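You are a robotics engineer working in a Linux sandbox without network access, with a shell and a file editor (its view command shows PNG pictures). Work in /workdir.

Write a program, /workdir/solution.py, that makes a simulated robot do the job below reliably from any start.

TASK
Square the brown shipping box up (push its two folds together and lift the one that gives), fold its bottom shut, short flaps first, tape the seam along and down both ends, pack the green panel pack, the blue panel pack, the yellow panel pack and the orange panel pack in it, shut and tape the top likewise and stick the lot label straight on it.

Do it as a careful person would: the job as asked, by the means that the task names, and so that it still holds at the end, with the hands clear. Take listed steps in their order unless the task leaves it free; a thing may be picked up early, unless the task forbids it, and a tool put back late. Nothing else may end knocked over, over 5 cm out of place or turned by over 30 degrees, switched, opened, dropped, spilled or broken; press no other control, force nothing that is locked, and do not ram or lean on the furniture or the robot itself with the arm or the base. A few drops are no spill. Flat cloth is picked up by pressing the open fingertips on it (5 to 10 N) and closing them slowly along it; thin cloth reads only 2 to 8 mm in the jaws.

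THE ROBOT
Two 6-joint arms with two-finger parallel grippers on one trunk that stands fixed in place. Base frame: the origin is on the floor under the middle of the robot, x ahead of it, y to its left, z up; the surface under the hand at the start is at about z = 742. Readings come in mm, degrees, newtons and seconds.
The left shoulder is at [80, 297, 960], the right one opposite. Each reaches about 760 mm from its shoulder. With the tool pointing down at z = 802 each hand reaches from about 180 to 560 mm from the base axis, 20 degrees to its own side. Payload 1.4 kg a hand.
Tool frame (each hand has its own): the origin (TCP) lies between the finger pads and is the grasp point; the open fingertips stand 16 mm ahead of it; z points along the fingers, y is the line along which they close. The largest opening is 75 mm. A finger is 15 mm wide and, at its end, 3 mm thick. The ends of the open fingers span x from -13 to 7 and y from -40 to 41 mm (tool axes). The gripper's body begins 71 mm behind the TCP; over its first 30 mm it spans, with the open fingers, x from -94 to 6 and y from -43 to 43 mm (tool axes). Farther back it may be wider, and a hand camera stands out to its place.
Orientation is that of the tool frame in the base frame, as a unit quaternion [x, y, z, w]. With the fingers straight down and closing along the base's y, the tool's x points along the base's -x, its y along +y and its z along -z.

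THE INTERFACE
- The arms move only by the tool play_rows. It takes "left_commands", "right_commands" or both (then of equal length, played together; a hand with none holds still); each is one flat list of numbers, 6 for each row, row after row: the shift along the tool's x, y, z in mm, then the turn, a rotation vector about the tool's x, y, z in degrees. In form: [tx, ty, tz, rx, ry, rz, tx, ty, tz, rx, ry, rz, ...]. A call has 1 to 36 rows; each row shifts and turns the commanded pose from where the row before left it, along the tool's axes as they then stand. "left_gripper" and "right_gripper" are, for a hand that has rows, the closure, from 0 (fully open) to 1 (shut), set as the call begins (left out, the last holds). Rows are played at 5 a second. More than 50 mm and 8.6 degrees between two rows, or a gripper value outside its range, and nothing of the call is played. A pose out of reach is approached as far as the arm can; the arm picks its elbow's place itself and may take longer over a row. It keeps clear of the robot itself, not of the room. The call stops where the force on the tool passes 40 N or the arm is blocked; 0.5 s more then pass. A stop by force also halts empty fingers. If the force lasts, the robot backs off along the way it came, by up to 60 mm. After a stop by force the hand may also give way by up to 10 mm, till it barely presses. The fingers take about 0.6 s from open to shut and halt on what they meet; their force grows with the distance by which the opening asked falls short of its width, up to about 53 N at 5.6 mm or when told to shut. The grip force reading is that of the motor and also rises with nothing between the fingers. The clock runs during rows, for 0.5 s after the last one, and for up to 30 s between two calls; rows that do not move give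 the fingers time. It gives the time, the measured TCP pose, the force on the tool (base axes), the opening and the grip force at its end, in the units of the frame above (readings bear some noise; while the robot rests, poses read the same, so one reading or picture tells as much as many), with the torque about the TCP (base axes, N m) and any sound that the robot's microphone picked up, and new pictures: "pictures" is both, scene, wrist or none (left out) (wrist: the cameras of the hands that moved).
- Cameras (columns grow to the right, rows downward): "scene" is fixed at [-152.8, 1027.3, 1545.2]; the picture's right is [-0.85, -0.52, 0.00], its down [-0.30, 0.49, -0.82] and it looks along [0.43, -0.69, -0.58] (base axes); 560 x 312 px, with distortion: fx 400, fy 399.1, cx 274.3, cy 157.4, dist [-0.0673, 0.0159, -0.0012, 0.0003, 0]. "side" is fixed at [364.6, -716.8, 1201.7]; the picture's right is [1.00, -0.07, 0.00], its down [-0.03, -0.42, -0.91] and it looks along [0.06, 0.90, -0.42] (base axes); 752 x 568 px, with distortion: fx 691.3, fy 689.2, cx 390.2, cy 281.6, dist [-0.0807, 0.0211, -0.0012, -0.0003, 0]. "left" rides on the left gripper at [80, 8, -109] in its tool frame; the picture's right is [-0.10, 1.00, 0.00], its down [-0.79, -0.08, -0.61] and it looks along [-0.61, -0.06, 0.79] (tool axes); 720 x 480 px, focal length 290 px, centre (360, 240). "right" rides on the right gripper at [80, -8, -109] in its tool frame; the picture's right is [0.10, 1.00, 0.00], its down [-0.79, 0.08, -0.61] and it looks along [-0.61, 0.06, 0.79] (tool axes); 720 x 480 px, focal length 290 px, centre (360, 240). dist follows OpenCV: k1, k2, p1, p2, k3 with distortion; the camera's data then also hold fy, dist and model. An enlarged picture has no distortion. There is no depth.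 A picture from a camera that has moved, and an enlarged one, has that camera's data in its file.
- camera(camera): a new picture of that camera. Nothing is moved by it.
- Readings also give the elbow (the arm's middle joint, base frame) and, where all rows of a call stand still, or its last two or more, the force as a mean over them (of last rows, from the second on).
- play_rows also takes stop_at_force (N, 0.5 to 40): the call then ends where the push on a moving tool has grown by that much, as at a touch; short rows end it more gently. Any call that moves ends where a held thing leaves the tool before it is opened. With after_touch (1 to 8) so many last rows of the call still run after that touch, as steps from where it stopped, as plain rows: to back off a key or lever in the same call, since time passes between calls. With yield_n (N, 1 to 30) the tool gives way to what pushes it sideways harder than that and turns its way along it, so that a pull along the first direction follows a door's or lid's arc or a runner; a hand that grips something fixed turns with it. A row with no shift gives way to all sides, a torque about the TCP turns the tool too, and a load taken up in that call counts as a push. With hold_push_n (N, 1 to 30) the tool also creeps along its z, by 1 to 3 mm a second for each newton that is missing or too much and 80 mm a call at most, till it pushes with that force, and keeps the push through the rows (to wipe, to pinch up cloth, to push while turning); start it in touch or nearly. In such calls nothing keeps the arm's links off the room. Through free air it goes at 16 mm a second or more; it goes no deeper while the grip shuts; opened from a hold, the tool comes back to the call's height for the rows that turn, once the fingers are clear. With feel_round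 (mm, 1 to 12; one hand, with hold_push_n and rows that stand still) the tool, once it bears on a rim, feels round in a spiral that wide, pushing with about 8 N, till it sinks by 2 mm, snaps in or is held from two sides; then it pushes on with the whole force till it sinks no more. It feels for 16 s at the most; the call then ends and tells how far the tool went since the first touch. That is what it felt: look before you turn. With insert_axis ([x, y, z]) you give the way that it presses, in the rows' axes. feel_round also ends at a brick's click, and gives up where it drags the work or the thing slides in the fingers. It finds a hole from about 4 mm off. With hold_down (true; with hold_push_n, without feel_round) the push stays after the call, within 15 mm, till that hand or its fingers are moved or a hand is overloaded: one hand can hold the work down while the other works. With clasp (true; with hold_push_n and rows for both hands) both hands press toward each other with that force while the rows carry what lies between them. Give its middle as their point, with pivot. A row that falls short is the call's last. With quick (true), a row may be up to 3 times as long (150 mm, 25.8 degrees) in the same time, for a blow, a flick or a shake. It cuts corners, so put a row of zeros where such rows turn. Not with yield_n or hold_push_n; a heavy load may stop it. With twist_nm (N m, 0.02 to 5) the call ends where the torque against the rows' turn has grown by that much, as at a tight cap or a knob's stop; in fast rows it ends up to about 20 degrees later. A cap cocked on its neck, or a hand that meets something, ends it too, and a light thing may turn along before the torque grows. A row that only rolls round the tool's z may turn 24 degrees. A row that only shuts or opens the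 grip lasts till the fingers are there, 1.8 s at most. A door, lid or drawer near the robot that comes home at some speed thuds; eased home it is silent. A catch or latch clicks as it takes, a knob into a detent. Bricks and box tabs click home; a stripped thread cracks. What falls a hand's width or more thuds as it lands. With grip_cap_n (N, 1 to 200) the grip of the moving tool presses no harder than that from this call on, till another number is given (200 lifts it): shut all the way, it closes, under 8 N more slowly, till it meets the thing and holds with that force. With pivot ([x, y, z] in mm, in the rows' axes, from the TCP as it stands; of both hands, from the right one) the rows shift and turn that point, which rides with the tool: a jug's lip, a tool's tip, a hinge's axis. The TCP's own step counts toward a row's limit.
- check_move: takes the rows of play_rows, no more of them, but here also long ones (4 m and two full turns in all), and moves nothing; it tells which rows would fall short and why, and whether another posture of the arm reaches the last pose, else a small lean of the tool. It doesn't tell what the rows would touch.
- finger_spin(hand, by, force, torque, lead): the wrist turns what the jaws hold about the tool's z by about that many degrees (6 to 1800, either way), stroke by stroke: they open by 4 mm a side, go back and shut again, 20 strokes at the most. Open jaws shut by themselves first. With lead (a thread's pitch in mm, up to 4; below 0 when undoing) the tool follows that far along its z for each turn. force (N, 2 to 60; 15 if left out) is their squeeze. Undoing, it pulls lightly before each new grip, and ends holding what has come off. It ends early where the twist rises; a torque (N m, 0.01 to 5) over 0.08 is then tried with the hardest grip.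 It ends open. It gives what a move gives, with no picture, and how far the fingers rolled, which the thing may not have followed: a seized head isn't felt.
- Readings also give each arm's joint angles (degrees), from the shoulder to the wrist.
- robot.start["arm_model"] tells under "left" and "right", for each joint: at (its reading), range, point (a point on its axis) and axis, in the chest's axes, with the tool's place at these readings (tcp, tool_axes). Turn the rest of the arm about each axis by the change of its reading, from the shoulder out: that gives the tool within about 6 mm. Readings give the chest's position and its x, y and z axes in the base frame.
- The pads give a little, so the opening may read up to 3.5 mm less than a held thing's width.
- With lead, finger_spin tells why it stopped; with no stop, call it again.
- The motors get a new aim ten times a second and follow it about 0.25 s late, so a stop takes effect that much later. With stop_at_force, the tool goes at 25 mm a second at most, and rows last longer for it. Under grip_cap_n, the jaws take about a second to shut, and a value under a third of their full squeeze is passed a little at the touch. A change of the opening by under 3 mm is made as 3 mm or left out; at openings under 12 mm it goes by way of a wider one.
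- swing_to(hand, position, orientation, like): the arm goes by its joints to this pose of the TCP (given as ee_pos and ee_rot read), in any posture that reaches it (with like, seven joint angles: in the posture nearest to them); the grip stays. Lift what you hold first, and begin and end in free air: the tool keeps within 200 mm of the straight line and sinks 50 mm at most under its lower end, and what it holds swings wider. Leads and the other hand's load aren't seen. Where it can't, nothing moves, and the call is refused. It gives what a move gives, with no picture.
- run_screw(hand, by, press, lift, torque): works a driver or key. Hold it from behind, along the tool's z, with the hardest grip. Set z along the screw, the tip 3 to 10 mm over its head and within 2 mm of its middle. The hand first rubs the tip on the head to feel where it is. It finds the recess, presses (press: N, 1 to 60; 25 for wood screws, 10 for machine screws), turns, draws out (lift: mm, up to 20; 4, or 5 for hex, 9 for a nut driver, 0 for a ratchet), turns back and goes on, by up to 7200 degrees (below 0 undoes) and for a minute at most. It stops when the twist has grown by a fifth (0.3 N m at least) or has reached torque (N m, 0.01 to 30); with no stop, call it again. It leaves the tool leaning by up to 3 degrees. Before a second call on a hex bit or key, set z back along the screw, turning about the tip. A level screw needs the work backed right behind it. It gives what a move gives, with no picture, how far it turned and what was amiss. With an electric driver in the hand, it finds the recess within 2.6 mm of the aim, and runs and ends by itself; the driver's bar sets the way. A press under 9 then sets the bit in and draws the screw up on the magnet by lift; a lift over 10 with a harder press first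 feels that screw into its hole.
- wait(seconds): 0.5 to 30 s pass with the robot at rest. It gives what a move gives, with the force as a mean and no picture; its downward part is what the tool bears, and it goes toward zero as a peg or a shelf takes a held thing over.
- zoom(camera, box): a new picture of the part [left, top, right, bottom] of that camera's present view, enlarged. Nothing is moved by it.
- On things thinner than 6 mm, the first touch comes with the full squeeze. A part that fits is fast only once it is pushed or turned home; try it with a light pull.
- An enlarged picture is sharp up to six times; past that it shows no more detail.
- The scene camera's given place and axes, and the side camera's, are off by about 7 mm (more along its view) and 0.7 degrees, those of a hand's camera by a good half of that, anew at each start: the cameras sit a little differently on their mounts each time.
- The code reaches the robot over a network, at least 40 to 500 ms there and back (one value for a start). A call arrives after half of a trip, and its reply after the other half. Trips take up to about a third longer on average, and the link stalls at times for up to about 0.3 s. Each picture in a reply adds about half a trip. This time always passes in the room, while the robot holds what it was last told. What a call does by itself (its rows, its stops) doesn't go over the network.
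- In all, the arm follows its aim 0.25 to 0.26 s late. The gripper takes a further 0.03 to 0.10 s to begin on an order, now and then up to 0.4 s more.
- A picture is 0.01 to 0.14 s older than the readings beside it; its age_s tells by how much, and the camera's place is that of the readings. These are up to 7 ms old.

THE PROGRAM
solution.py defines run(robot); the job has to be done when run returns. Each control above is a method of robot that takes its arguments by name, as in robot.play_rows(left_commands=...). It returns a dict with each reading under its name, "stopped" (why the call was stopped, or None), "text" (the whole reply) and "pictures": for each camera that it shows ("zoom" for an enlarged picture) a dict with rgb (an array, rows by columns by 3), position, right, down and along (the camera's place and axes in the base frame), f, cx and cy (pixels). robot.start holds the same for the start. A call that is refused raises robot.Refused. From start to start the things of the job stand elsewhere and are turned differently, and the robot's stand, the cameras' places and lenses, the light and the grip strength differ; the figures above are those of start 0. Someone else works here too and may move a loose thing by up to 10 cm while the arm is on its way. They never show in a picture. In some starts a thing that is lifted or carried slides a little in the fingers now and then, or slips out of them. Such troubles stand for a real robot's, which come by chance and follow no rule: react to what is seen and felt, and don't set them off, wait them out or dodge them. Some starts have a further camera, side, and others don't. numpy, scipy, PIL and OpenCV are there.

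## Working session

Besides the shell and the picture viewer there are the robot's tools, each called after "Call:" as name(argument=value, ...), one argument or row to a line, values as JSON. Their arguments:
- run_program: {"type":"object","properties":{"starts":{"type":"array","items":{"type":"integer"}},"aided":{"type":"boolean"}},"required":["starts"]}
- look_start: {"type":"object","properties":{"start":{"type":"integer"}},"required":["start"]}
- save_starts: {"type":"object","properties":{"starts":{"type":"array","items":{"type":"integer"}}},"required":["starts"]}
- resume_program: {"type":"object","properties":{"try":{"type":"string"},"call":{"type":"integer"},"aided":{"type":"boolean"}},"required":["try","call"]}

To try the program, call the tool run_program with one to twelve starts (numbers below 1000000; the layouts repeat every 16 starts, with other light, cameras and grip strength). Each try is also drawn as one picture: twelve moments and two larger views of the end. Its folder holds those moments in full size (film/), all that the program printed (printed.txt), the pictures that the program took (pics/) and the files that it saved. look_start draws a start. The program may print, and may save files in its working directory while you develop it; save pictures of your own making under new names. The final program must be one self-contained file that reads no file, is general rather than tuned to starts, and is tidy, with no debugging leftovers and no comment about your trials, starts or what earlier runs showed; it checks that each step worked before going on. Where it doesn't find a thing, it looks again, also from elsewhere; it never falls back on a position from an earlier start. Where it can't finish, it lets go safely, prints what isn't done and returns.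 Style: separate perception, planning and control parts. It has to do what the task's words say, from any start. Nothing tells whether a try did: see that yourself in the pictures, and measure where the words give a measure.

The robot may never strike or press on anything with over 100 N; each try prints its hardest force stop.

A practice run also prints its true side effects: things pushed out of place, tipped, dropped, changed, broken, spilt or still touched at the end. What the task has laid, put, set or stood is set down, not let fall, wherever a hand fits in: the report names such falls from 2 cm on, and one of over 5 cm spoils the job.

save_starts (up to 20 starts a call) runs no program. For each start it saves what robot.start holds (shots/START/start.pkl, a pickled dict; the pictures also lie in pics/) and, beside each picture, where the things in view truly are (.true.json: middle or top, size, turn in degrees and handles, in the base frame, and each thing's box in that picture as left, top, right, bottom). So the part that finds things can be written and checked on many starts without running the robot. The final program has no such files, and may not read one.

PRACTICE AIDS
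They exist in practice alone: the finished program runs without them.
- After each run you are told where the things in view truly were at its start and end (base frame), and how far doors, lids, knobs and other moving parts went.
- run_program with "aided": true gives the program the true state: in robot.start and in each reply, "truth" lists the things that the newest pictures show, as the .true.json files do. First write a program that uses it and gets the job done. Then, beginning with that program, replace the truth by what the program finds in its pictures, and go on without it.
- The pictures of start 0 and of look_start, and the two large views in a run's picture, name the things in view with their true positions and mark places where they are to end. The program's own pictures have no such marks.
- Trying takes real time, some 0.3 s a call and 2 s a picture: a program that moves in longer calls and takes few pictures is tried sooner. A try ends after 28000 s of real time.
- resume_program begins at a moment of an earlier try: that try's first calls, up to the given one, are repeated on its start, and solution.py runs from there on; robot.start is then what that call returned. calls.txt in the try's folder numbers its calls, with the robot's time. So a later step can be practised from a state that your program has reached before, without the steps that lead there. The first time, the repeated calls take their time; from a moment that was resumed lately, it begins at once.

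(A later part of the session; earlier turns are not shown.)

```bash
cd /workdir; python3 -c "
import json,glob
for s in range(16):
    T={}
    for f in sorted(glob.glob(f'shots/{s}/pics/*.true.json')):
        for t in json.load(open(f))['things']:
            t.pop('box',None); T[t['name']]=t
    print('==',s, [f.split('_')[-1] for f in sorted(glob.glob(f'shots/{s}/pics/*.png'))])
    for n,t in T.items():
        if s<2 or ('flap' not in n and 'wall' not in n): print('  ',t)
"
```

```text
== 0 ['left.png', 'right.png', 'scene.png', 'side.png']
   {'name': 'brown shipping box', 'centre': [430.0, 105.0, 744.0], 'size': [220.0, 101.0, 4.0], 'yaw': -94.0, 'tilt': 0, 'foot_top_z': [742.0, 745.0]}
   {'name': 'green panel pack', 'centre': [298.0, 418.0, 760.0], 'size': [82.0, 46.0, 40.0], 'yaw': -43.0, 'tilt': 0, 'foot_top_z': [740.0, 780.0]}
   {'name': 'brown shipping box inside', 'top': [385.0, 108.0, 820.0], 'size': [208.0, 138.0], 'yaw': -94.0}
   {'name': 'blue panel pack', 'centre': [335.0, 299.0, 760.0], 'size': [82.0, 46.0, 40.0], 'yaw': 27.0, 'tilt': 0, 'foot_top_z': [740.0, 780.0]}
   {'name': 'yellow panel pack', 'centre': [322.0, -218.0, 761.0], 'size': [82.0, 46.0, 40.0], 'yaw': -16.0, 'tilt': 2, 'foot_top_z': [740.0, 782.0]}
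   {'name': 'orange panel pack', 'centre': [494.0, -202.0, 760.0], 'size': [82.0, 46.0, 40.0], 'yaw': 10.0, 'tilt': 0, 'foot_top_z': [740.0, 780.0]}
   {'name': 'lot label', 'centre': [397.0, 425.0, 815.0], 'size': [60.0, 90.0, 0.0], 'yaw': -84.0, 'tilt': 0, 'foot_top_z': [814.0, 816.0]}
   {'name': 'brown shipping box back bottom flap', 'centre': [330.0, -38.0, 753.0], 'handles': [[297.0, -71.0, 753.0]], 'moves': 'turns', 'axis': [-0.08, -1.0, 0.0], 'pivot': [368.0, -41.0, 753.0], 'now': 0.0, 'shut_open': [90.0, 0.0]}
   {'name': 'brown shipping box right bottom flap', 'centre': [331.0, -73.0, 746.0], 'handles': [[303.0, -47.0, 746.0]], 'moves': 'turns', 'axis': [0.08, 1.0, -0.03], 'pivot': [369.0, -76.0, 746.0], 'now': -0.0, 'shut_open': [90.0, 0.0]}
   {'name': 'brown shipping box back wall', 'centre': [418.0, -45.0, 753.0], 'moves': 'turns', 'axis': [-1.0, 0.08, 0.0], 'pivot': [410.0, -154.0, 751.0], 'now': 178.0, 'shut_open': [90.0, 0.0]}
   {'name': 'brown shipping box right wall', 'centre': [415.0, -80.0, 746.0], 'moves': 'turns', 'axis': [-1.0, 0.08, 0.0], 'pivot': [421.0, -5.0, 745.0], 'now': 2.0, 'shut_open': [90.0, 0.0]}
   {'name': 'brown shipping box front bottom flap', 'centre': [341.0, 112.0, 744.0], 'handles': [[314.0, 150.0, 744.0]], 'moves': 'turns', 'axis': [0.08, 1.0, 0.0], 'pivot': [379.0, 109.0, 744.0], 'now': 0.0, 'shut_open': [90.0, 0.0]}
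   {'name': 'brown shipping box left bottom flap', 'centre': [348.0, 147.0, 750.0], 'handles': [[316.0, 125.0, 751.0]], 'moves': 'turns', 'axis': [-0.08, -1.0, 0.03], 'pivot': [386.0, 144.0, 750.0], 'now': 0.0, 'shut_open': [90.0, 0.0]}
   {'name': 'brown shipping box left wall', 'centre': [433.0, 140.0, 750.0], 'moves': 'turns', 'axis': [-1.0, 0.08, 0.0], 'pivot': [427.0, 65.0, 751.0], 'now': 2.0, 'shut_open': [90.0, 0.0]}
   {'name': 'brown shipping box back top flap', 'centre': [507.0, -52.0, 753.0], 'handles': [[536.0, -54.0, 753.0]], 'moves': 'turns', 'axis': [0.08, 1.0, 0.0], 'pivot': [469.0, -49.0, 753.0], 'now': 0.0, 'shut_open': [90.0, 0.0]}
   {'name': 'label feeder', 'centre': [434.0, 429.0, 777.0], 'size': [120.0, 118.0, 75.0], 'yaw': -84.0, 'tilt': 0, 'foot_top_z': [740.0, 815.0]}
== 1 ['left.png', 'right.png', 'scene.png', 'side.png']
   {'name': 'brown shipping box', 'centre': [466.0, 70.0, 744.0], 'size': [220.0, 101.0, 4.0], 'yaw': -109.0, 'tilt': 0, 'foot_top_z': [742.0, 745.0]}
   {'name': 'green panel pack', 'centre': [342.0, 334.0, 760.0], 'size': [82.0, 46.0, 40.0], 'yaw': -118.0, 'tilt': 0, 'foot_top_z': [740.0, 780.0]}
   {'name': 'brown shipping box inside', 'top': [424.0, 84.0, 820.0], 'size': [208.0, 138.0], 'yaw': -109.0}
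   {'name': 'blue panel pack', 'centre': [492.0, 295.0, 760.0], 'size': [82.0, 46.0, 40.0], 'yaw': -14.0, 'tilt': 0, 'foot_top_z': [740.0, 780.0]}
   {'name': 'yellow panel pack', 'centre': [259.0, -202.0, 761.0], 'size': [82.0, 46.0, 40.0], 'yaw': 96.0, 'tilt': 2, 'foot_top_z': [740.0, 782.0]}
   {'name': 'orange panel pack', 'centre': [400.0, -230.0, 760.0], 'size': [82.0, 46.0, 40.0], 'yaw': 170.0, 'tilt': 0, 'foot_top_z': [740.0, 780.0]}
   {'name': 'lot label', 'centre': [507.0, 411.0, 815.0], 'size': [60.0, 90.0, 0.0], 'yaw': -90.0, 'tilt': 0, 'foot_top_z': [814.0, 816.0]}
   {'name': 'brown shipping box left bottom flap', 'centre': [398.0, 131.0, 750.0], 'handles': [[362.0, 118.0, 751.0]], 'moves': 'turns', 'axis': [-0.33, -0.94, 0.03], 'pivot': [434.0, 118.0, 750.0], 'now': 0.0, 'shut_open': [90.0, 0.0]}
   {'name': 'brown shipping box front bottom flap', 'centre': [382.0, 99.0, 744.0], 'handles': [[366.0, 142.0, 744.0]], 'moves': 'turns', 'axis': [0.33, 0.94, 0.0], 'pivot': [418.0, 86.0, 744.0], 'now': 0.0, 'shut_open': [90.0, 0.0]}
   {'name': 'brown shipping box back bottom flap', 'centre': [333.0, -43.0, 753.0], 'handles': [[293.0, -66.0, 753.0]], 'moves': 'turns', 'axis': [-0.33, -0.94, 0.0], 'pivot': [369.0, -55.0, 753.0], 'now': 0.0, 'shut_open': [90.0, 0.0]}
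   {'name': 'brown shipping box right bottom flap', 'centre': [325.0, -77.0, 746.0], 'handles': [[305.0, -45.0, 746.0]], 'moves': 'turns', 'axis': [0.33, 0.94, -0.03], 'pivot': [361.0, -90.0, 746.0], 'now': -0.0, 'shut_open': [90.0, 0.0]}
   {'name': 'brown shipping box left wall', 'centre': [478.0, 103.0, 750.0], 'moves': 'turns', 'axis': [-0.94, 0.33, 0.0], 'pivot': [453.0, 32.0, 751.0], 'now': 2.0, 'shut_open': [90.0, 0.0]}
   {'name': 'brown shipping box back wall', 'centre': [417.0, -72.0, 753.0], 'moves': 'turns', 'axis': [-0.94, 0.33, 0.0], 'pivot': [380.0, -176.0, 751.0], 'now': 178.0, 'shut_open': [90.0, 0.0]}
   {'name': 'brown shipping box right wall', 'centre': [405.0, -105.0, 746.0], 'moves': 'turns', 'axis': [-0.94, 0.33, 0.0], 'pivot': [430.0, -34.0, 745.0], 'now': 2.0, 'shut_open': [90.0, 0.0]}
   {'name': 'brown shipping box right top flap', 'centre': [485.0, -133.0, 746.0], 'handles': [[513.0, -143.0, 746.0]], 'moves': 'turns', 'axis': [-0.33, -0.94, 0.03], 'pivot': [449.0, -120.0, 746.0], 'now': -0.0, 'shut_open': [90.0, 0.0]}
   {'name': 'brown shipping box back top flap', 'centre': [501.0, -101.0, 753.0], 'handles': [[529.0, -111.0, 753.0]], 'moves': 'turns', 'axis': [0.33, 0.94, 0.0], 'pivot': [464.0, -89.0, 753.0], 'now': 0.0, 'shut_open': [90.0, 0.0]}
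== 2 ['left.png', 'right.png', 'scene.png', 'side.png']
   {'name': 'brown shipping box', 'centre': [399.0, 56.0, 744.0], 'size': [220.0, 101.0, 4.0], 'yaw': -103.0, 'tilt': 0, 'foot_top_z': [742.0, 745.0]}
   {'name': 'green panel pack', 'centre': [497.0, 432.0, 760.0], 'size': [82.0, 46.0, 40.0], 'yaw': 100.0, 'tilt': 0, 'foot_top_z': [740.0, 780.0]}
   {'name': 'brown shipping box inside', 'top': [356.0, 66.0, 820.0], 'size': [208.0, 138.0], 'yaw': -103.0}
   {'name': 'blue panel pack', 'centre': [545.0, 254.0, 761.0], 'size': [82.0, 46.0, 40.0], 'yaw': -108.0, 'tilt': 1, 'foot_top_z': [740.0, 782.0]}
   {'name': 'yellow panel pack', 'centre': [317.0, -274.0, 760.0], 'size': [82.0, 46.0, 40.0], 'yaw': -14.0, 'tilt': 0, 'foot_top_z': [740.0, 780.0]}
   {'name': 'orange panel pack', 'centre': [473.0, -274.0, 760.0], 'size': [82.0, 46.0, 40.0], 'yaw': -161.0, 'tilt': 0, 'foot_top_z': [740.0, 780.0]}
   {'name': 'lot label', 'centre': [390.0, 314.0, 815.0], 'size': [60.0, 90.0, 0.0], 'yaw': -93.0, 'tilt': 0, 'foot_top_z': [814.0, 816.0]}
   {'name': 'label feeder', 'centre': [428.0, 312.0, 777.0], 'size': [120.0, 118.0, 75.0], 'yaw': -93.0, 'tilt': 0, 'foot_top_z': [740.0, 815.0]}
== 3 ['left.png', 'right.png', 'scene.png', 'side.png']
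   {'name': 'brown shipping box', 'centre': [343.0, -61.0, 744.0], 'size': [220.0, 101.0, 4.0], 'yaw': -76.0, 'tilt': 0, 'foot_top_z': [742.0, 745.0]}
   {'name': 'green panel pack', 'centre': [283.0, 133.0, 760.0], 'size': [82.0, 46.0, 40.0], 'yaw': -1.0, 'tilt': 0, 'foot_top_z': [740.0, 780.0]}
   {'name': 'brown shipping box inside', 'top': [299.0, -72.0, 820.0], 'size': [208.0, 138.0], 'yaw': -76.0}
   {'name': 'blue panel pack', 'centre': [208.0, 236.0, 760.0], 'size': [82.0, 46.0, 40.0], 'yaw': -90.0, 'tilt': 0, 'foot_top_z': [740.0, 780.0]}
   {'name': 'yellow panel pack', 'centre': [233.0, -403.0, 761.0], 'size': [82.0, 46.0, 40.0], 'yaw': -106.0, 'tilt': 1, 'foot_top_z': [740.0, 782.0]}
   {'name': 'orange panel pack', 'centre': [482.0, -419.0, 760.0], 'size': [82.0, 46.0, 40.0], 'yaw': -102.0, 'tilt': 0, 'foot_top_z': [740.0, 780.0]}
   {'name': 'lot label', 'centre': [395.0, 248.0, 815.0], 'size': [60.0, 90.0, 0.0], 'yaw': -85.0, 'tilt': 0, 'foot_top_z': [814.0, 816.0]}
   {'name': 'label feeder', 'centre': [433.0, 251.0, 777.0], 'size': [120.0, 118.0, 75.0], 'yaw': -85.0, 'tilt': 0, 'foot_top_z': [740.0, 815.0]}
== 4 ['left.png', 'right.png', 'scene.png', 'side.png']
   {'name': 'brown shipping box', 'centre': [442.0, -61.0, 744.0], 'size': [220.0, 101.0, 4.0], 'yaw': -100.0, 'tilt': 0, 'foot_top_z': [742.0, 745.0]}
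   {'name': 'green panel pack', 'centre': [276.0, 236.0, 760.0], 'size': [82.0, 46.0, 40.0], 'yaw': 158.0, 'tilt': 0, 'foot_top_z': [740.0, 780.0]}
   {'name': 'brown shipping box inside', 'top': [398.0, -53.0, 820.0], 'size': [208.0, 138.0], 'yaw': -100.0}
   {'name': 'blue panel pack', 'centre': [307.0, 132.0, 761.0], 'size': [82.0, 46.0, 40.0], 'yaw': 107.0, 'tilt': 1, 'foot_top_z': [740.0, 782.0]}
   {'name': 'yellow panel pack', 'centre': [411.0, -356.0, 761.0], 'size': [82.0, 46.0, 40.0], 'yaw': -177.0, 'tilt': 3, 'foot_top_z': [740.0, 782.0]}
   {'name': 'orange panel pack', 'centre': [556.0, -378.0, 761.0], 'size': [82.0, 46.0, 40.0], 'yaw': -34.0, 'tilt': 1, 'foot_top_z': [740.0, 782.0]}
   {'name': 'lot label', 'centre': [433.0, 298.0, 815.0], 'size': [60.0, 90.0, 0.0], 'yaw': -97.0, 'tilt': 0, 'foot_top_z': [814.0, 816.0]}
   {'name': 'label feeder', 'centre': [471.0, 294.0, 777.0], 'size': [120.0, 118.0, 75.0], 'yaw': -97.0, 'tilt': 0, 'foot_top_z': [740.0, 815.0]}
== 5 ['left.png', 'right.png', 'scene.png', 'side.png']
   {'name': 'brown shipping box', 'centre': [485.0, 28.0, 744.0], 'size': [220.0, 101.0, 4.0], 'yaw': -90.0, 'tilt': 0, 'foot_top_z': [742.0, 745.0]}
   {'name': 'green panel pack', 'centre': [349.0, 305.0, 760.0], 'size': [82.0, 46.0, 40.0], 'yaw': 62.0, 'tilt': 0, 'foot_top_z': [740.0, 780.0]}
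   {'name': 'brown shipping box inside', 'top': [441.0, 28.0, 820.0], 'size': [208.0, 138.0], 'yaw': -90.0}
   {'name': 'blue panel pack', 'centre': [552.0, 241.0, 760.0], 'size': [82.0, 46.0, 40.0], 'yaw': -32.0, 'tilt': 0, 'foot_top_z': [740.0, 780.0]}
   {'name': 'yellow panel pack', 'centre': [434.0, -283.0, 761.0], 'size': [82.0, 46.0, 40.0], 'yaw': 116.0, 'tilt': 1, 'foot_top_z': [740.0, 782.0]}
   {'name': 'orange panel pack', 'centre': [535.0, -287.0, 760.0], 'size': [82.0, 46.0, 40.0], 'yaw': 172.0, 'tilt': 0, 'foot_top_z': [740.0, 780.0]}
   {'name': 'lot label', 'centre': [458.0, 355.0, 815.0], 'size': [60.0, 90.0, 0.0], 'yaw': -66.0, 'tilt': 0, 'foot_top_z': [814.0, 816.0]}
   {'name': 'label feeder', 'centre': [493.0, 371.0, 777.0], 'size': [120.0, 118.0, 75.0], 'yaw': -66.0, 'tilt': 0, 'foot_top_z': [740.0, 815.0]}
== 6 ['left.png', 'right.png', 'scene.png', 'side.png']
   {'name': 'brown shipping box', 'centre': [344.0, -63.0, 744.0], 'size': [220.0, 101.0, 4.0], 'yaw': -85.0, 'tilt': 0, 'foot_top_z': [742.0, 745.0]}
   {'name': 'green panel pack', 'centre': [477.0, 362.0, 760.0], 'size': [82.0, 46.0, 40.0], 'yaw': -120.0, 'tilt': 0, 'foot_top_z': [740.0, 780.0]}
   {'name': 'brown shipping box inside', 'top': [300.0, -67.0, 820.0], 'size': [208.0, 138.0], 'yaw': -85.0}
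   {'name': 'blue panel pack', 'centre': [372.0, 193.0, 760.0], 'size': [82.0, 46.0, 40.0], 'yaw': -23.0, 'tilt': 0, 'foot_top_z': [740.0, 780.0]}
   {'name': 'yellow panel pack', 'centre': [390.0, -347.0, 760.0], 'size': [82.0, 46.0, 40.0], 'yaw': 9.0, 'tilt': 0, 'foot_top_z': [740.0, 780.0]}
   {'name': 'orange panel pack', 'centre': [517.0, -330.0, 761.0], 'size': [82.0, 46.0, 40.0], 'yaw': -128.0, 'tilt': 1, 'foot_top_z': [740.0, 782.0]}
   {'name': 'lot label', 'centre': [567.0, 248.0, 815.0], 'size': [60.0, 90.0, 0.0], 'yaw': -66.0, 'tilt': 0, 'foot_top_z': [814.0, 816.0]}
== 7 ['left.png', 'right.png', 'scene.png', 'side.png']
   {'name': 'brown shipping box', 'centre': [363.0, -91.0, 744.0], 'size': [220.0, 101.0, 4.0], 'yaw': -82.0, 'tilt': 0, 'foot_top_z': [742.0, 745.0]}
   {'name': 'green panel pack', 'centre': [317.0, 171.0, 760.0], 'size': [82.0, 46.0, 40.0], 'yaw': 103.0, 'tilt': 0, 'foot_top_z': [740.0, 780.0]}
   {'name': 'brown shipping box inside', 'top': [319.0, -96.0, 820.0], 'size': [208.0, 138.0], 'yaw': -82.0}
   {'name': 'blue panel pack', 'centre': [550.0, 85.0, 760.0], 'size': [82.0, 46.0, 40.0], 'yaw': -9.0, 'tilt': 0, 'foot_top_z': [740.0, 780.0]}
   {'name': 'yellow panel pack', 'centre': [388.0, -400.0, 761.0], 'size': [82.0, 46.0, 40.0], 'yaw': 53.0, 'tilt': 2, 'foot_top_z': [740.0, 783.0]}
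   {'name': 'orange panel pack', 'centre': [596.0, -414.0, 761.0], 'size': [82.0, 46.0, 40.0], 'yaw': -40.0, 'tilt': 2, 'foot_top_z': [740.0, 783.0]}
   {'name': 'lot label', 'centre': [493.0, 214.0, 815.0], 'size': [60.0, 90.0, 0.0], 'yaw': -74.0, 'tilt': 0, 'foot_top_z': [814.0, 816.0]}
== 8 ['left.png', 'right.png', 'scene.png', 'side.png']
   {'name': 'brown shipping box', 'centre': [437.0, -46.0, 744.0], 'size': [220.0, 101.0, 4.0], 'yaw': -99.0, 'tilt': 0, 'foot_top_z': [742.0, 745.0]}
   {'name': 'green panel pack', 'centre': [256.0, 231.0, 760.0], 'size': [82.0, 46.0, 40.0], 'yaw': 21.0, 'tilt': 0, 'foot_top_z': [740.0, 780.0]}
   {'name': 'brown shipping box inside', 'top': [393.0, -39.0, 820.0], 'size': [208.0, 138.0], 'yaw': -99.0}
   {'name': 'blue panel pack', 'centre': [530.0, 169.0, 760.0], 'size': [82.0, 46.0, 40.0], 'yaw': -93.0, 'tilt': 0, 'foot_top_z': [740.0, 780.0]}
   {'name': 'yellow panel pack', 'centre': [273.0, -317.0, 761.0], 'size': [82.0, 46.0, 40.0], 'yaw': 0.0, 'tilt': 2, 'foot_top_z': [740.0, 782.0]}
   {'name': 'orange panel pack', 'centre': [404.0, -339.0, 760.0], 'size': [82.0, 46.0, 40.0], 'yaw': 6.0, 'tilt': 0, 'foot_top_z': [740.0, 780.0]}
   {'name': 'lot label', 'centre': [460.0, 295.0, 815.0], 'size': [60.0, 90.0, 0.0], 'yaw': -57.0, 'tilt': 0, 'foot_top_z': [814.0, 816.0]}
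   {'name': 'label feeder', 'centre': [492.0, 315.0, 777.0], 'size': [120.0, 118.0, 75.0], 'yaw': -57.0, 'tilt': 0, 'foot_top_z': [740.0, 815.0]}
== 9 ['left.png', 'right.png', 'scene.png', 'side.png']
   {'name': 'brown shipping box', 'centre': [378.0, 112.0, 744.0], 'size': [220.0, 101.0, 4.0], 'yaw': -80.0, 'tilt': 0, 'foot_top_z': [742.0, 745.0]}
   {'name': 'green panel pack', 'centre': [378.0, 298.0, 760.0], 'size': [82.0, 46.0, 40.0], 'yaw': 1.0, 'tilt': 0, 'foot_top_z': [740.0, 780.0]}
   {'name': 'brown shipping box inside', 'top': [334.0, 104.0, 820.0], 'size': [208.0, 138.0], 'yaw': -80.0}
   {'name': 'blue panel pack', 'centre': [230.0, 365.0, 760.0], 'size': [82.0, 46.0, 40.0], 'yaw': -111.0, 'tilt': 0, 'foot_top_z': [740.0, 780.0]}
   {'name': 'yellow panel pack', 'centre': [317.0, -218.0, 761.0], 'size': [82.0, 46.0, 40.0], 'yaw': 102.0, 'tilt': 2, 'foot_top_z': [740.0, 782.0]}
   {'name': 'orange panel pack', 'centre': [486.0, -202.0, 761.0], 'size': [82.0, 46.0, 40.0], 'yaw': 139.0, 'tilt': 2, 'foot_top_z': [740.0, 783.0]}
   {'name': 'lot label', 'centre': [366.0, 445.0, 815.0], 'size': [60.0, 90.0, 0.0], 'yaw': -122.0, 'tilt': 0, 'foot_top_z': [814.0, 816.0]}
   {'name': 'label feeder', 'centre': [398.0, 425.0, 777.0], 'size': [120.0, 118.0, 75.0], 'yaw': -122.0, 'tilt': 0, 'foot_top_z': [740.0, 815.0]}
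== 10 ['left.png', 'right.png', 'scene.png', 'side.png']
   {'name': 'brown shipping box', 'centre': [486.0, 90.0, 744.0], 'size': [220.0, 101.0, 4.0], 'yaw': -81.0, 'tilt': 0, 'foot_top_z': [742.0, 745.0]}
   {'name': 'green panel pack', 'centre': [336.0, 258.0, 761.0], 'size': [82.0, 46.0, 40.0], 'yaw': 88.0, 'tilt': 2, 'foot_top_z': [740.0, 782.0]}
   {'name': 'brown shipping box inside', 'top': [442.0, 83.0, 820.0], 'size': [208.0, 138.0], 'yaw': -81.0}
   {'name': 'blue panel pack', 'centre': [649.0, 292.0, 760.0], 'size': [82.0, 46.0, 40.0], 'yaw': 0.0, 'tilt': 0, 'foot_top_z': [740.0, 780.0]}
   {'name': 'yellow panel pack', 'centre': [384.0, -229.0, 761.0], 'size': [82.0, 46.0, 40.0], 'yaw': -80.0, 'tilt': 2, 'foot_top_z': [740.0, 782.0]}
   {'name': 'orange panel pack', 'centre': [565.0, -235.0, 760.0], 'size': [82.0, 46.0, 40.0], 'yaw': 22.0, 'tilt': 0, 'foot_top_z': [740.0, 780.0]}
   {'name': 'lot label', 'centre': [537.0, 397.0, 815.0], 'size': [60.0, 90.0, 0.0], 'yaw': -48.0, 'tilt': 0, 'foot_top_z': [814.0, 816.0]}
== 11 ['left.png', 'right.png', 'scene.png', 'side.png']
   {'name': 'brown shipping box', 'centre': [466.0, 58.0, 744.0], 'size': [220.0, 101.0, 4.0], 'yaw': -82.0, 'tilt': 0, 'foot_top_z': [742.0, 745.0]}
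   {'name': 'green panel pack', 'centre': [588.0, 227.0, 761.0], 'size': [82.0, 46.0, 40.0], 'yaw': 160.0, 'tilt': 2, 'foot_top_z': [740.0, 783.0]}
   {'name': 'brown shipping box inside', 'top': [421.0, 52.0, 820.0], 'size': [208.0, 138.0], 'yaw': -82.0}
   {'name': 'blue panel pack', 'centre': [382.0, 225.0, 761.0], 'size': [82.0, 46.0, 40.0], 'yaw': -95.0, 'tilt': 1, 'foot_top_z': [740.0, 782.0]}
   {'name': 'yellow panel pack', 'centre': [414.0, -270.0, 761.0], 'size': [82.0, 46.0, 40.0], 'yaw': -153.0, 'tilt': 2, 'foot_top_z': [740.0, 782.0]}
   {'name': 'orange panel pack', 'centre': [543.0, -287.0, 760.0], 'size': [82.0, 46.0, 40.0], 'yaw': 8.0, 'tilt': 0, 'foot_top_z': [740.0, 780.0]}
   {'name': 'lot label', 'centre': [452.0, 391.0, 815.0], 'size': [60.0, 90.0, 0.0], 'yaw': -83.0, 'tilt': 0, 'foot_top_z': [814.0, 816.0]}
== 12 ['left.png', 'right.png', 'scene.png', 'side.png']
   {'name': 'brown shipping box', 'centre': [527.0, 34.0, 744.0], 'size': [220.0, 101.0, 4.0], 'yaw': -84.0, 'tilt': 0, 'foot_top_z': [742.0, 745.0]}
   {'name': 'green panel pack', 'centre': [349.0, 292.0, 760.0], 'size': [82.0, 46.0, 40.0], 'yaw': 102.0, 'tilt': 0, 'foot_top_z': [740.0, 780.0]}
   {'name': 'brown shipping box inside', 'top': [483.0, 29.0, 820.0], 'size': [208.0, 138.0], 'yaw': -84.0}
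   {'name': 'blue panel pack', 'centre': [572.0, 258.0, 760.0], 'size': [82.0, 46.0, 40.0], 'yaw': 172.0, 'tilt': 0, 'foot_top_z': [740.0, 780.0]}
   {'name': 'yellow panel pack', 'centre': [340.0, -277.0, 761.0], 'size': [82.0, 46.0, 40.0], 'yaw': -80.0, 'tilt': 2, 'foot_top_z': [740.0, 783.0]}
   {'name': 'orange panel pack', 'centre': [516.0, -301.0, 761.0], 'size': [82.0, 46.0, 40.0], 'yaw': -119.0, 'tilt': 1, 'foot_top_z': [740.0, 782.0]}
   {'name': 'lot label', 'centre': [495.0, 386.0, 815.0], 'size': [60.0, 90.0, 0.0], 'yaw': -100.0, 'tilt': 0, 'foot_top_z': [814.0, 816.0]}
== 13 ['left.png', 'right.png', 'scene.png', 'side.png']
   {'name': 'brown shipping box', 'centre': [308.0, 2.0, 744.0], 'size': [220.0, 101.0, 4.0], 'yaw': -82.0, 'tilt': 0, 'foot_top_z': [742.0, 745.0]}
   {'name': 'green panel pack', 'centre': [425.0, 203.0, 760.0], 'size': [82.0, 46.0, 40.0], 'yaw': -175.0, 'tilt': 0, 'foot_top_z': [740.0, 780.0]}
   {'name': 'brown shipping box inside', 'top': [264.0, -4.0, 820.0], 'size': [208.0, 138.0], 'yaw': -82.0}
   {'name': 'blue panel pack', 'centre': [295.0, 290.0, 760.0], 'size': [82.0, 46.0, 40.0], 'yaw': -140.0, 'tilt': 0, 'foot_top_z': [740.0, 780.0]}
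   {'name': 'yellow panel pack', 'centre': [317.0, -313.0, 761.0], 'size': [82.0, 46.0, 40.0], 'yaw': -169.0, 'tilt': 2, 'foot_top_z': [740.0, 782.0]}
   {'name': 'orange panel pack', 'centre': [472.0, -334.0, 760.0], 'size': [82.0, 46.0, 40.0], 'yaw': -2.0, 'tilt': 0, 'foot_top_z': [740.0, 780.0]}
   {'name': 'lot label', 'centre': [400.0, 327.0, 815.0], 'size': [60.0, 90.0, 0.0], 'yaw': -69.0, 'tilt': 0, 'foot_top_z': [814.0, 816.0]}
   {'name': 'label feeder', 'centre': [436.0, 340.0, 777.0], 'size': [120.0, 118.0, 75.0], 'yaw': -69.0, 'tilt': 0, 'foot_top_z': [740.0, 815.0]}
== 14 ['left.png', 'right.png', 'scene.png', 'side.png']
   {'name': 'brown shipping box', 'centre': [438.0, -23.0, 744.0], 'size': [220.0, 101.0, 4.0], 'yaw': -88.0, 'tilt': 0, 'foot_top_z': [742.0, 745.0]}
   {'name': 'green panel pack', 'centre': [441.0, 373.0, 760.0], 'size': [82.0, 46.0, 40.0], 'yaw': -5.0, 'tilt': 0, 'foot_top_z': [740.0, 780.0]}
   {'name': 'brown shipping box inside', 'top': [393.0, -24.0, 820.0], 'size': [208.0, 138.0], 'yaw': -88.0}
   {'name': 'blue panel pack', 'centre': [459.0, 195.0, 760.0], 'size': [82.0, 46.0, 40.0], 'yaw': 31.0, 'tilt': 0, 'foot_top_z': [740.0, 780.0]}
   {'name': 'yellow panel pack', 'centre': [414.0, -341.0, 760.0], 'size': [82.0, 46.0, 40.0], 'yaw': -29.0, 'tilt': 0, 'foot_top_z': [740.0, 780.0]}
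   {'name': 'orange panel pack', 'centre': [530.0, -349.0, 760.0], 'size': [82.0, 46.0, 40.0], 'yaw': -29.0, 'tilt': 0, 'foot_top_z': [740.0, 780.0]}
   {'name': 'lot label', 'centre': [544.0, 323.0, 815.0], 'size': [60.0, 90.0, 0.0], 'yaw': -84.0, 'tilt': 0, 'foot_top_z': [814.0, 816.0]}
   {'name': 'red tape gun', 'centre': [486.0, -504.0, 769.0], 'size': [307.0, 125.0, 58.0], 'yaw': -17.0, 'tilt': 0, 'foot_top_z': [740.0, 798.0], 'handles': [[392.0, -494.0, 769.0]]}
   {'name': 'label feeder', 'centre': [582.0, 328.0, 777.0], 'size': [120.0, 118.0, 75.0], 'yaw': -84.0, 'tilt': 0, 'foot_top_z': [740.0, 815.0]}
== 15 ['left.png', 'right.png', 'scene.png', 'side.png']
   {'name': 'brown shipping box', 'centre': [482.0, 4.0, 744.0], 'size': [220.0, 101.0, 4.0], 'yaw': -103.0, 'tilt': 0, 'foot_top_z': [742.0, 745.0]}
   {'name': 'green panel pack', 'centre': [311.0, 184.0, 761.0], 'size': [82.0, 46.0, 40.0], 'yaw': -165.0, 'tilt': 2, 'foot_top_z': [740.0, 782.0]}
   {'name': 'brown shipping box inside', 'top': [438.0, 14.0, 820.0], 'size': [208.0, 138.0], 'yaw': -103.0}
   {'name': 'blue panel pack', 'centre': [280.0, 266.0, 760.0], 'size': [82.0, 46.0, 40.0], 'yaw': 12.0, 'tilt': 0, 'foot_top_z': [740.0, 780.0]}
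   {'name': 'yellow panel pack', 'centre': [301.0, -319.0, 760.0], 'size': [82.0, 46.0, 40.0], 'yaw': -15.0, 'tilt': 0, 'foot_top_z': [740.0, 780.0]}
   {'name': 'orange panel pack', 'centre': [608.0, -293.0, 760.0], 'size': [82.0, 46.0, 40.0], 'yaw': 13.0, 'tilt': 0, 'foot_top_z': [740.0, 780.0]}
   {'name': 'lot label', 'centre': [381.0, 371.0, 815.0], 'size': [60.0, 90.0, 0.0], 'yaw': -75.0, 'tilt': 0, 'foot_top_z': [814.0, 816.0]}
```

View /workdir/shots/0/pics/000_side.png

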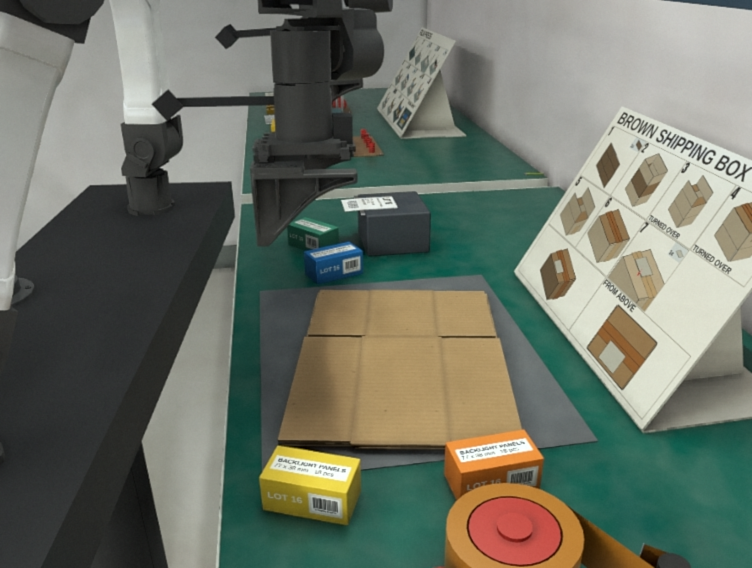

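```bash
cd /workdir; mkdir -p tools view; cat > tools/montage.py <<'EOF'
import sys
from PIL import Image, ImageDraw
def montage(files,out,cols=2,w=None,labels=True):
    ims=[Image.open(f).convert('RGB') for f in files]
    if w: ims=[i.resize((w,int(i.height*w/i.width)),Image.LANCZOS) for i in ims]
    W=max(i.width for i in ims);H=max(i.height for i in ims)
    rows=(len(ims)+cols-1)//cols
    M=Image.new('RGB',(W*cols,H*rows))
    d=ImageDraw.Draw(M)
    for k,i in enumerate(ims):
        M.paste(i,(W*(k%cols),H*(k//cols)))
        if labels: d.text((W*(k%cols)+3,H*(k//cols)+3),files[k][-28:],fill=(255,255,0))
    M.save(out)
if __name__=='__main__':
    montage(sys.argv[4:],sys.argv[1],int(sys.argv[2]),int(sys.argv[3]) or None)
EOF
python3 tools/montage.py view/m.png 4 480 $(for i in $(seq 0 15); do echo shots/$i/pics/000_side.png; done)
python3 tools/montage.py view/m2.png 4 480 $(for i in $(seq 0 15); do echo shots/$i/pics/000_scene.png; done)
cat > solution.py <<'EOF'
import json
def run(robot):
    print(json.dumps(robot.start.get('truth'),indent=0)[:200])
    print([k for k in dir(robot) if not k.startswith('_')])
    r=robot.zoom(camera='side',box=[510,100,752,430])
    print(r['text'])
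    r=robot.zoom(camera='side',box=[560,120,752,270])
    r=robot.zoom(camera='side',box=[520,210,700,400])
    r=robot.zoom(camera='side',box=[420,420,752,568])
    r=robot.zoom(camera='right',box=[0,80,240,330])
    r=robot.zoom(camera='side',box=[270,170,450,290])
    r=robot.zoom(camera='side',box=[260,400,420,480])
    r=robot.zoom(camera='scene',box=[130,40,260,160])
    r=robot.zoom(camera='scene',box=[160,90,380,260])
    print({k:(v if k!='rgb' else v.shape) for k,v in r['pictures']['zoom'].items()})
EOF
```

```text
(no output)
```

Call:
run_program(
  starts=[0],
  aided=true,
)

```text
start 0: the program ran to its end; ended at 2 s after 9 calls; force stops 0; side effects: none; picture: runs/002_start0/film.png
truly, at the start (base frame, mm): brown shipping box middle [430.0, 105.0, 744.0], turned -94.0 degrees; green panel pack middle [298.0, 418.0, 760.0], turned -43.0 degrees; brown shipping box inside top [385.0, 108.0, 820.0], turned -94.0 degrees; blue panel pack middle [335.0, 299.0, 760.0], turned 27.0 degrees; yellow panel pack middle [322.0, -218.0, 761.0], turned -16.0 degrees; orange panel pack middle [494.0, -202.0, 760.0], turned 10.0 degrees; lot label middle [397.0, 425.0, 815.0], turned -84.0 degrees; brown shipping box back bottom flap middle [330.0, -38.0, 753.0], turned to 0.0 degrees (shut 90.0, open 0.0); brown shipping box right bottom flap middle [331.0, -73.0, 746.0], turned to -0.0 degrees (shut 90.0, open 0.0); brown shipping box back wall middle [418.0, -45.0, 753.0], turned to 178.0 degrees (shut 90.0, open 0.0); brown shipping box right wall middle [415.0, -80.0, 746.0], turned to 2.0 degrees (shut 90.0, open 0.0); brown shipping box front bottom flap middle [341.0, 112.0, 744.0], turned to 0.0 degrees (shut 90.0, open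 0.0); brown shipping box left bottom flap middle [348.0, 147.0, 750.0], turned to 0.0 degrees (shut 90.0, open 0.0); brown shipping box left wall middle [433.0, 140.0, 750.0], turned to 2.0 degrees (shut 90.0, open 0.0); brown shipping box back top flap middle [507.0, -52.0, 753.0], turned to 0.0 degrees (shut 90.0, open 0.0); label feeder middle [434.0, 429.0, 777.0], turned -84.0 degrees
truly, at the end (base frame, mm): brown shipping box middle [430.0, 105.0, 744.0], turned -94.0 degrees; green panel pack middle [298.0, 418.0, 760.0], turned -43.0 degrees; brown shipping box inside top [385.0, 108.0, 820.0], turned -94.0 degrees; blue panel pack middle [335.0, 299.0, 760.0], turned 27.0 degrees; yellow panel pack middle [322.0, -218.0, 761.0], turned -16.0 degrees; orange panel pack middle [494.0, -202.0, 760.0], turned 10.0 degrees; lot label middle [397.0, 425.0, 815.0], turned -84.0 degrees; brown shipping box back bottom flap middle [330.0, -38.0, 753.0], turned to 0.0 degrees (shut 90.0, open 0.0); brown shipping box right bottom flap middle [331.0, -73.0, 746.0], turned to -0.0 degrees (shut 90.0, open 0.0); brown shipping box back wall middle [418.0, -45.0, 753.0], turned to 178.0 degrees (shut 90.0, open 0.0); brown shipping box right wall middle [415.0, -80.0, 746.0], turned to 2.0 degrees (shut 90.0, open 0.0); brown shipping box front bottom flap middle [341.0, 112.0, 744.0], turned to 0.0 degrees (shut 90.0, open 0.0); brown shipping box left bottom flap middle [348.0, 147.0, 750.0], turned to 0.0 degrees (shut 90.0, open 0.0); brown shipping box left wall middle [433.0, 140.0, 750.0], turned to 2.0 degrees (shut 90.0, open 0.0); brown shipping box back top flap middle [507.0, -52.0, 753.0], turned to 0.0 degrees (shut 90.0, open 0.0); label feeder middle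 [434.0, 429.0, 777.0], turned -84.0 degrees
truly, parts that move: brown shipping box back bottom flap turns from 90 (shut) to 0 (open) degrees: 0 at the start, 0 to 0 on the way, 0 at the end; brown shipping box right bottom flap turns from 90 (shut) to 0 (open) degrees: -0 at the start, -0 to -0 on the way, -0 at the end; brown shipping box back wall turns from 90 (shut) to 0 (open) degrees: 178 at the start, 178 to 178 on the way, 178 at the end; brown shipping box right wall turns from 90 (shut) to 0 (open) degrees: 2 at the start, 2 to 2 on the way, 2 at the end; brown shipping box front bottom flap turns from 90 (shut) to 0 (open) degrees: 0 at the start, 0 to 0 on the way, 0 at the end; brown shipping box left bottom flap turns from 90 (shut) to 0 (open) degrees: 0 at the start, 0 to 0 on the way, 0 at the end; brown shipping box left wall turns from 90 (shut) to 0 (open) degrees: 2 at the start, 2 to 2 on the way, 2 at the end; brown shipping box back top flap turns from 90 (shut) to 0 (open) degrees: 0 at the start, 0 to 0 on the way, 0 at the end
[
{
"name": "brown shipping box",
"centre": [
430.0,
105.0,
744.0
],
"size": [
220.0,
101.0,
4.0
],
"yaw": -94.0,
"tilt": 0,
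"foot_top_z": [
742.0,
745.0
]
},
{
"name": "green panel pack",
"centre": [
['Refused', 'start']
1.67 times; it has an f, cx and cy of its own
{'position': array([-152.8, 1027.3, 1545.2]), 'right': array([-0.852 , -0.5236,  0.    ]), 'down': array([-0.3031,  0.4931, -0.8155]), 'along': array([ 0.427 , -0.6947, -0.5788]), 'f': 725.0, 'cx': 287.9, 'cy': 123.1, 'age_s': 0.105, 'rgb': (312, 560, 3)}
```

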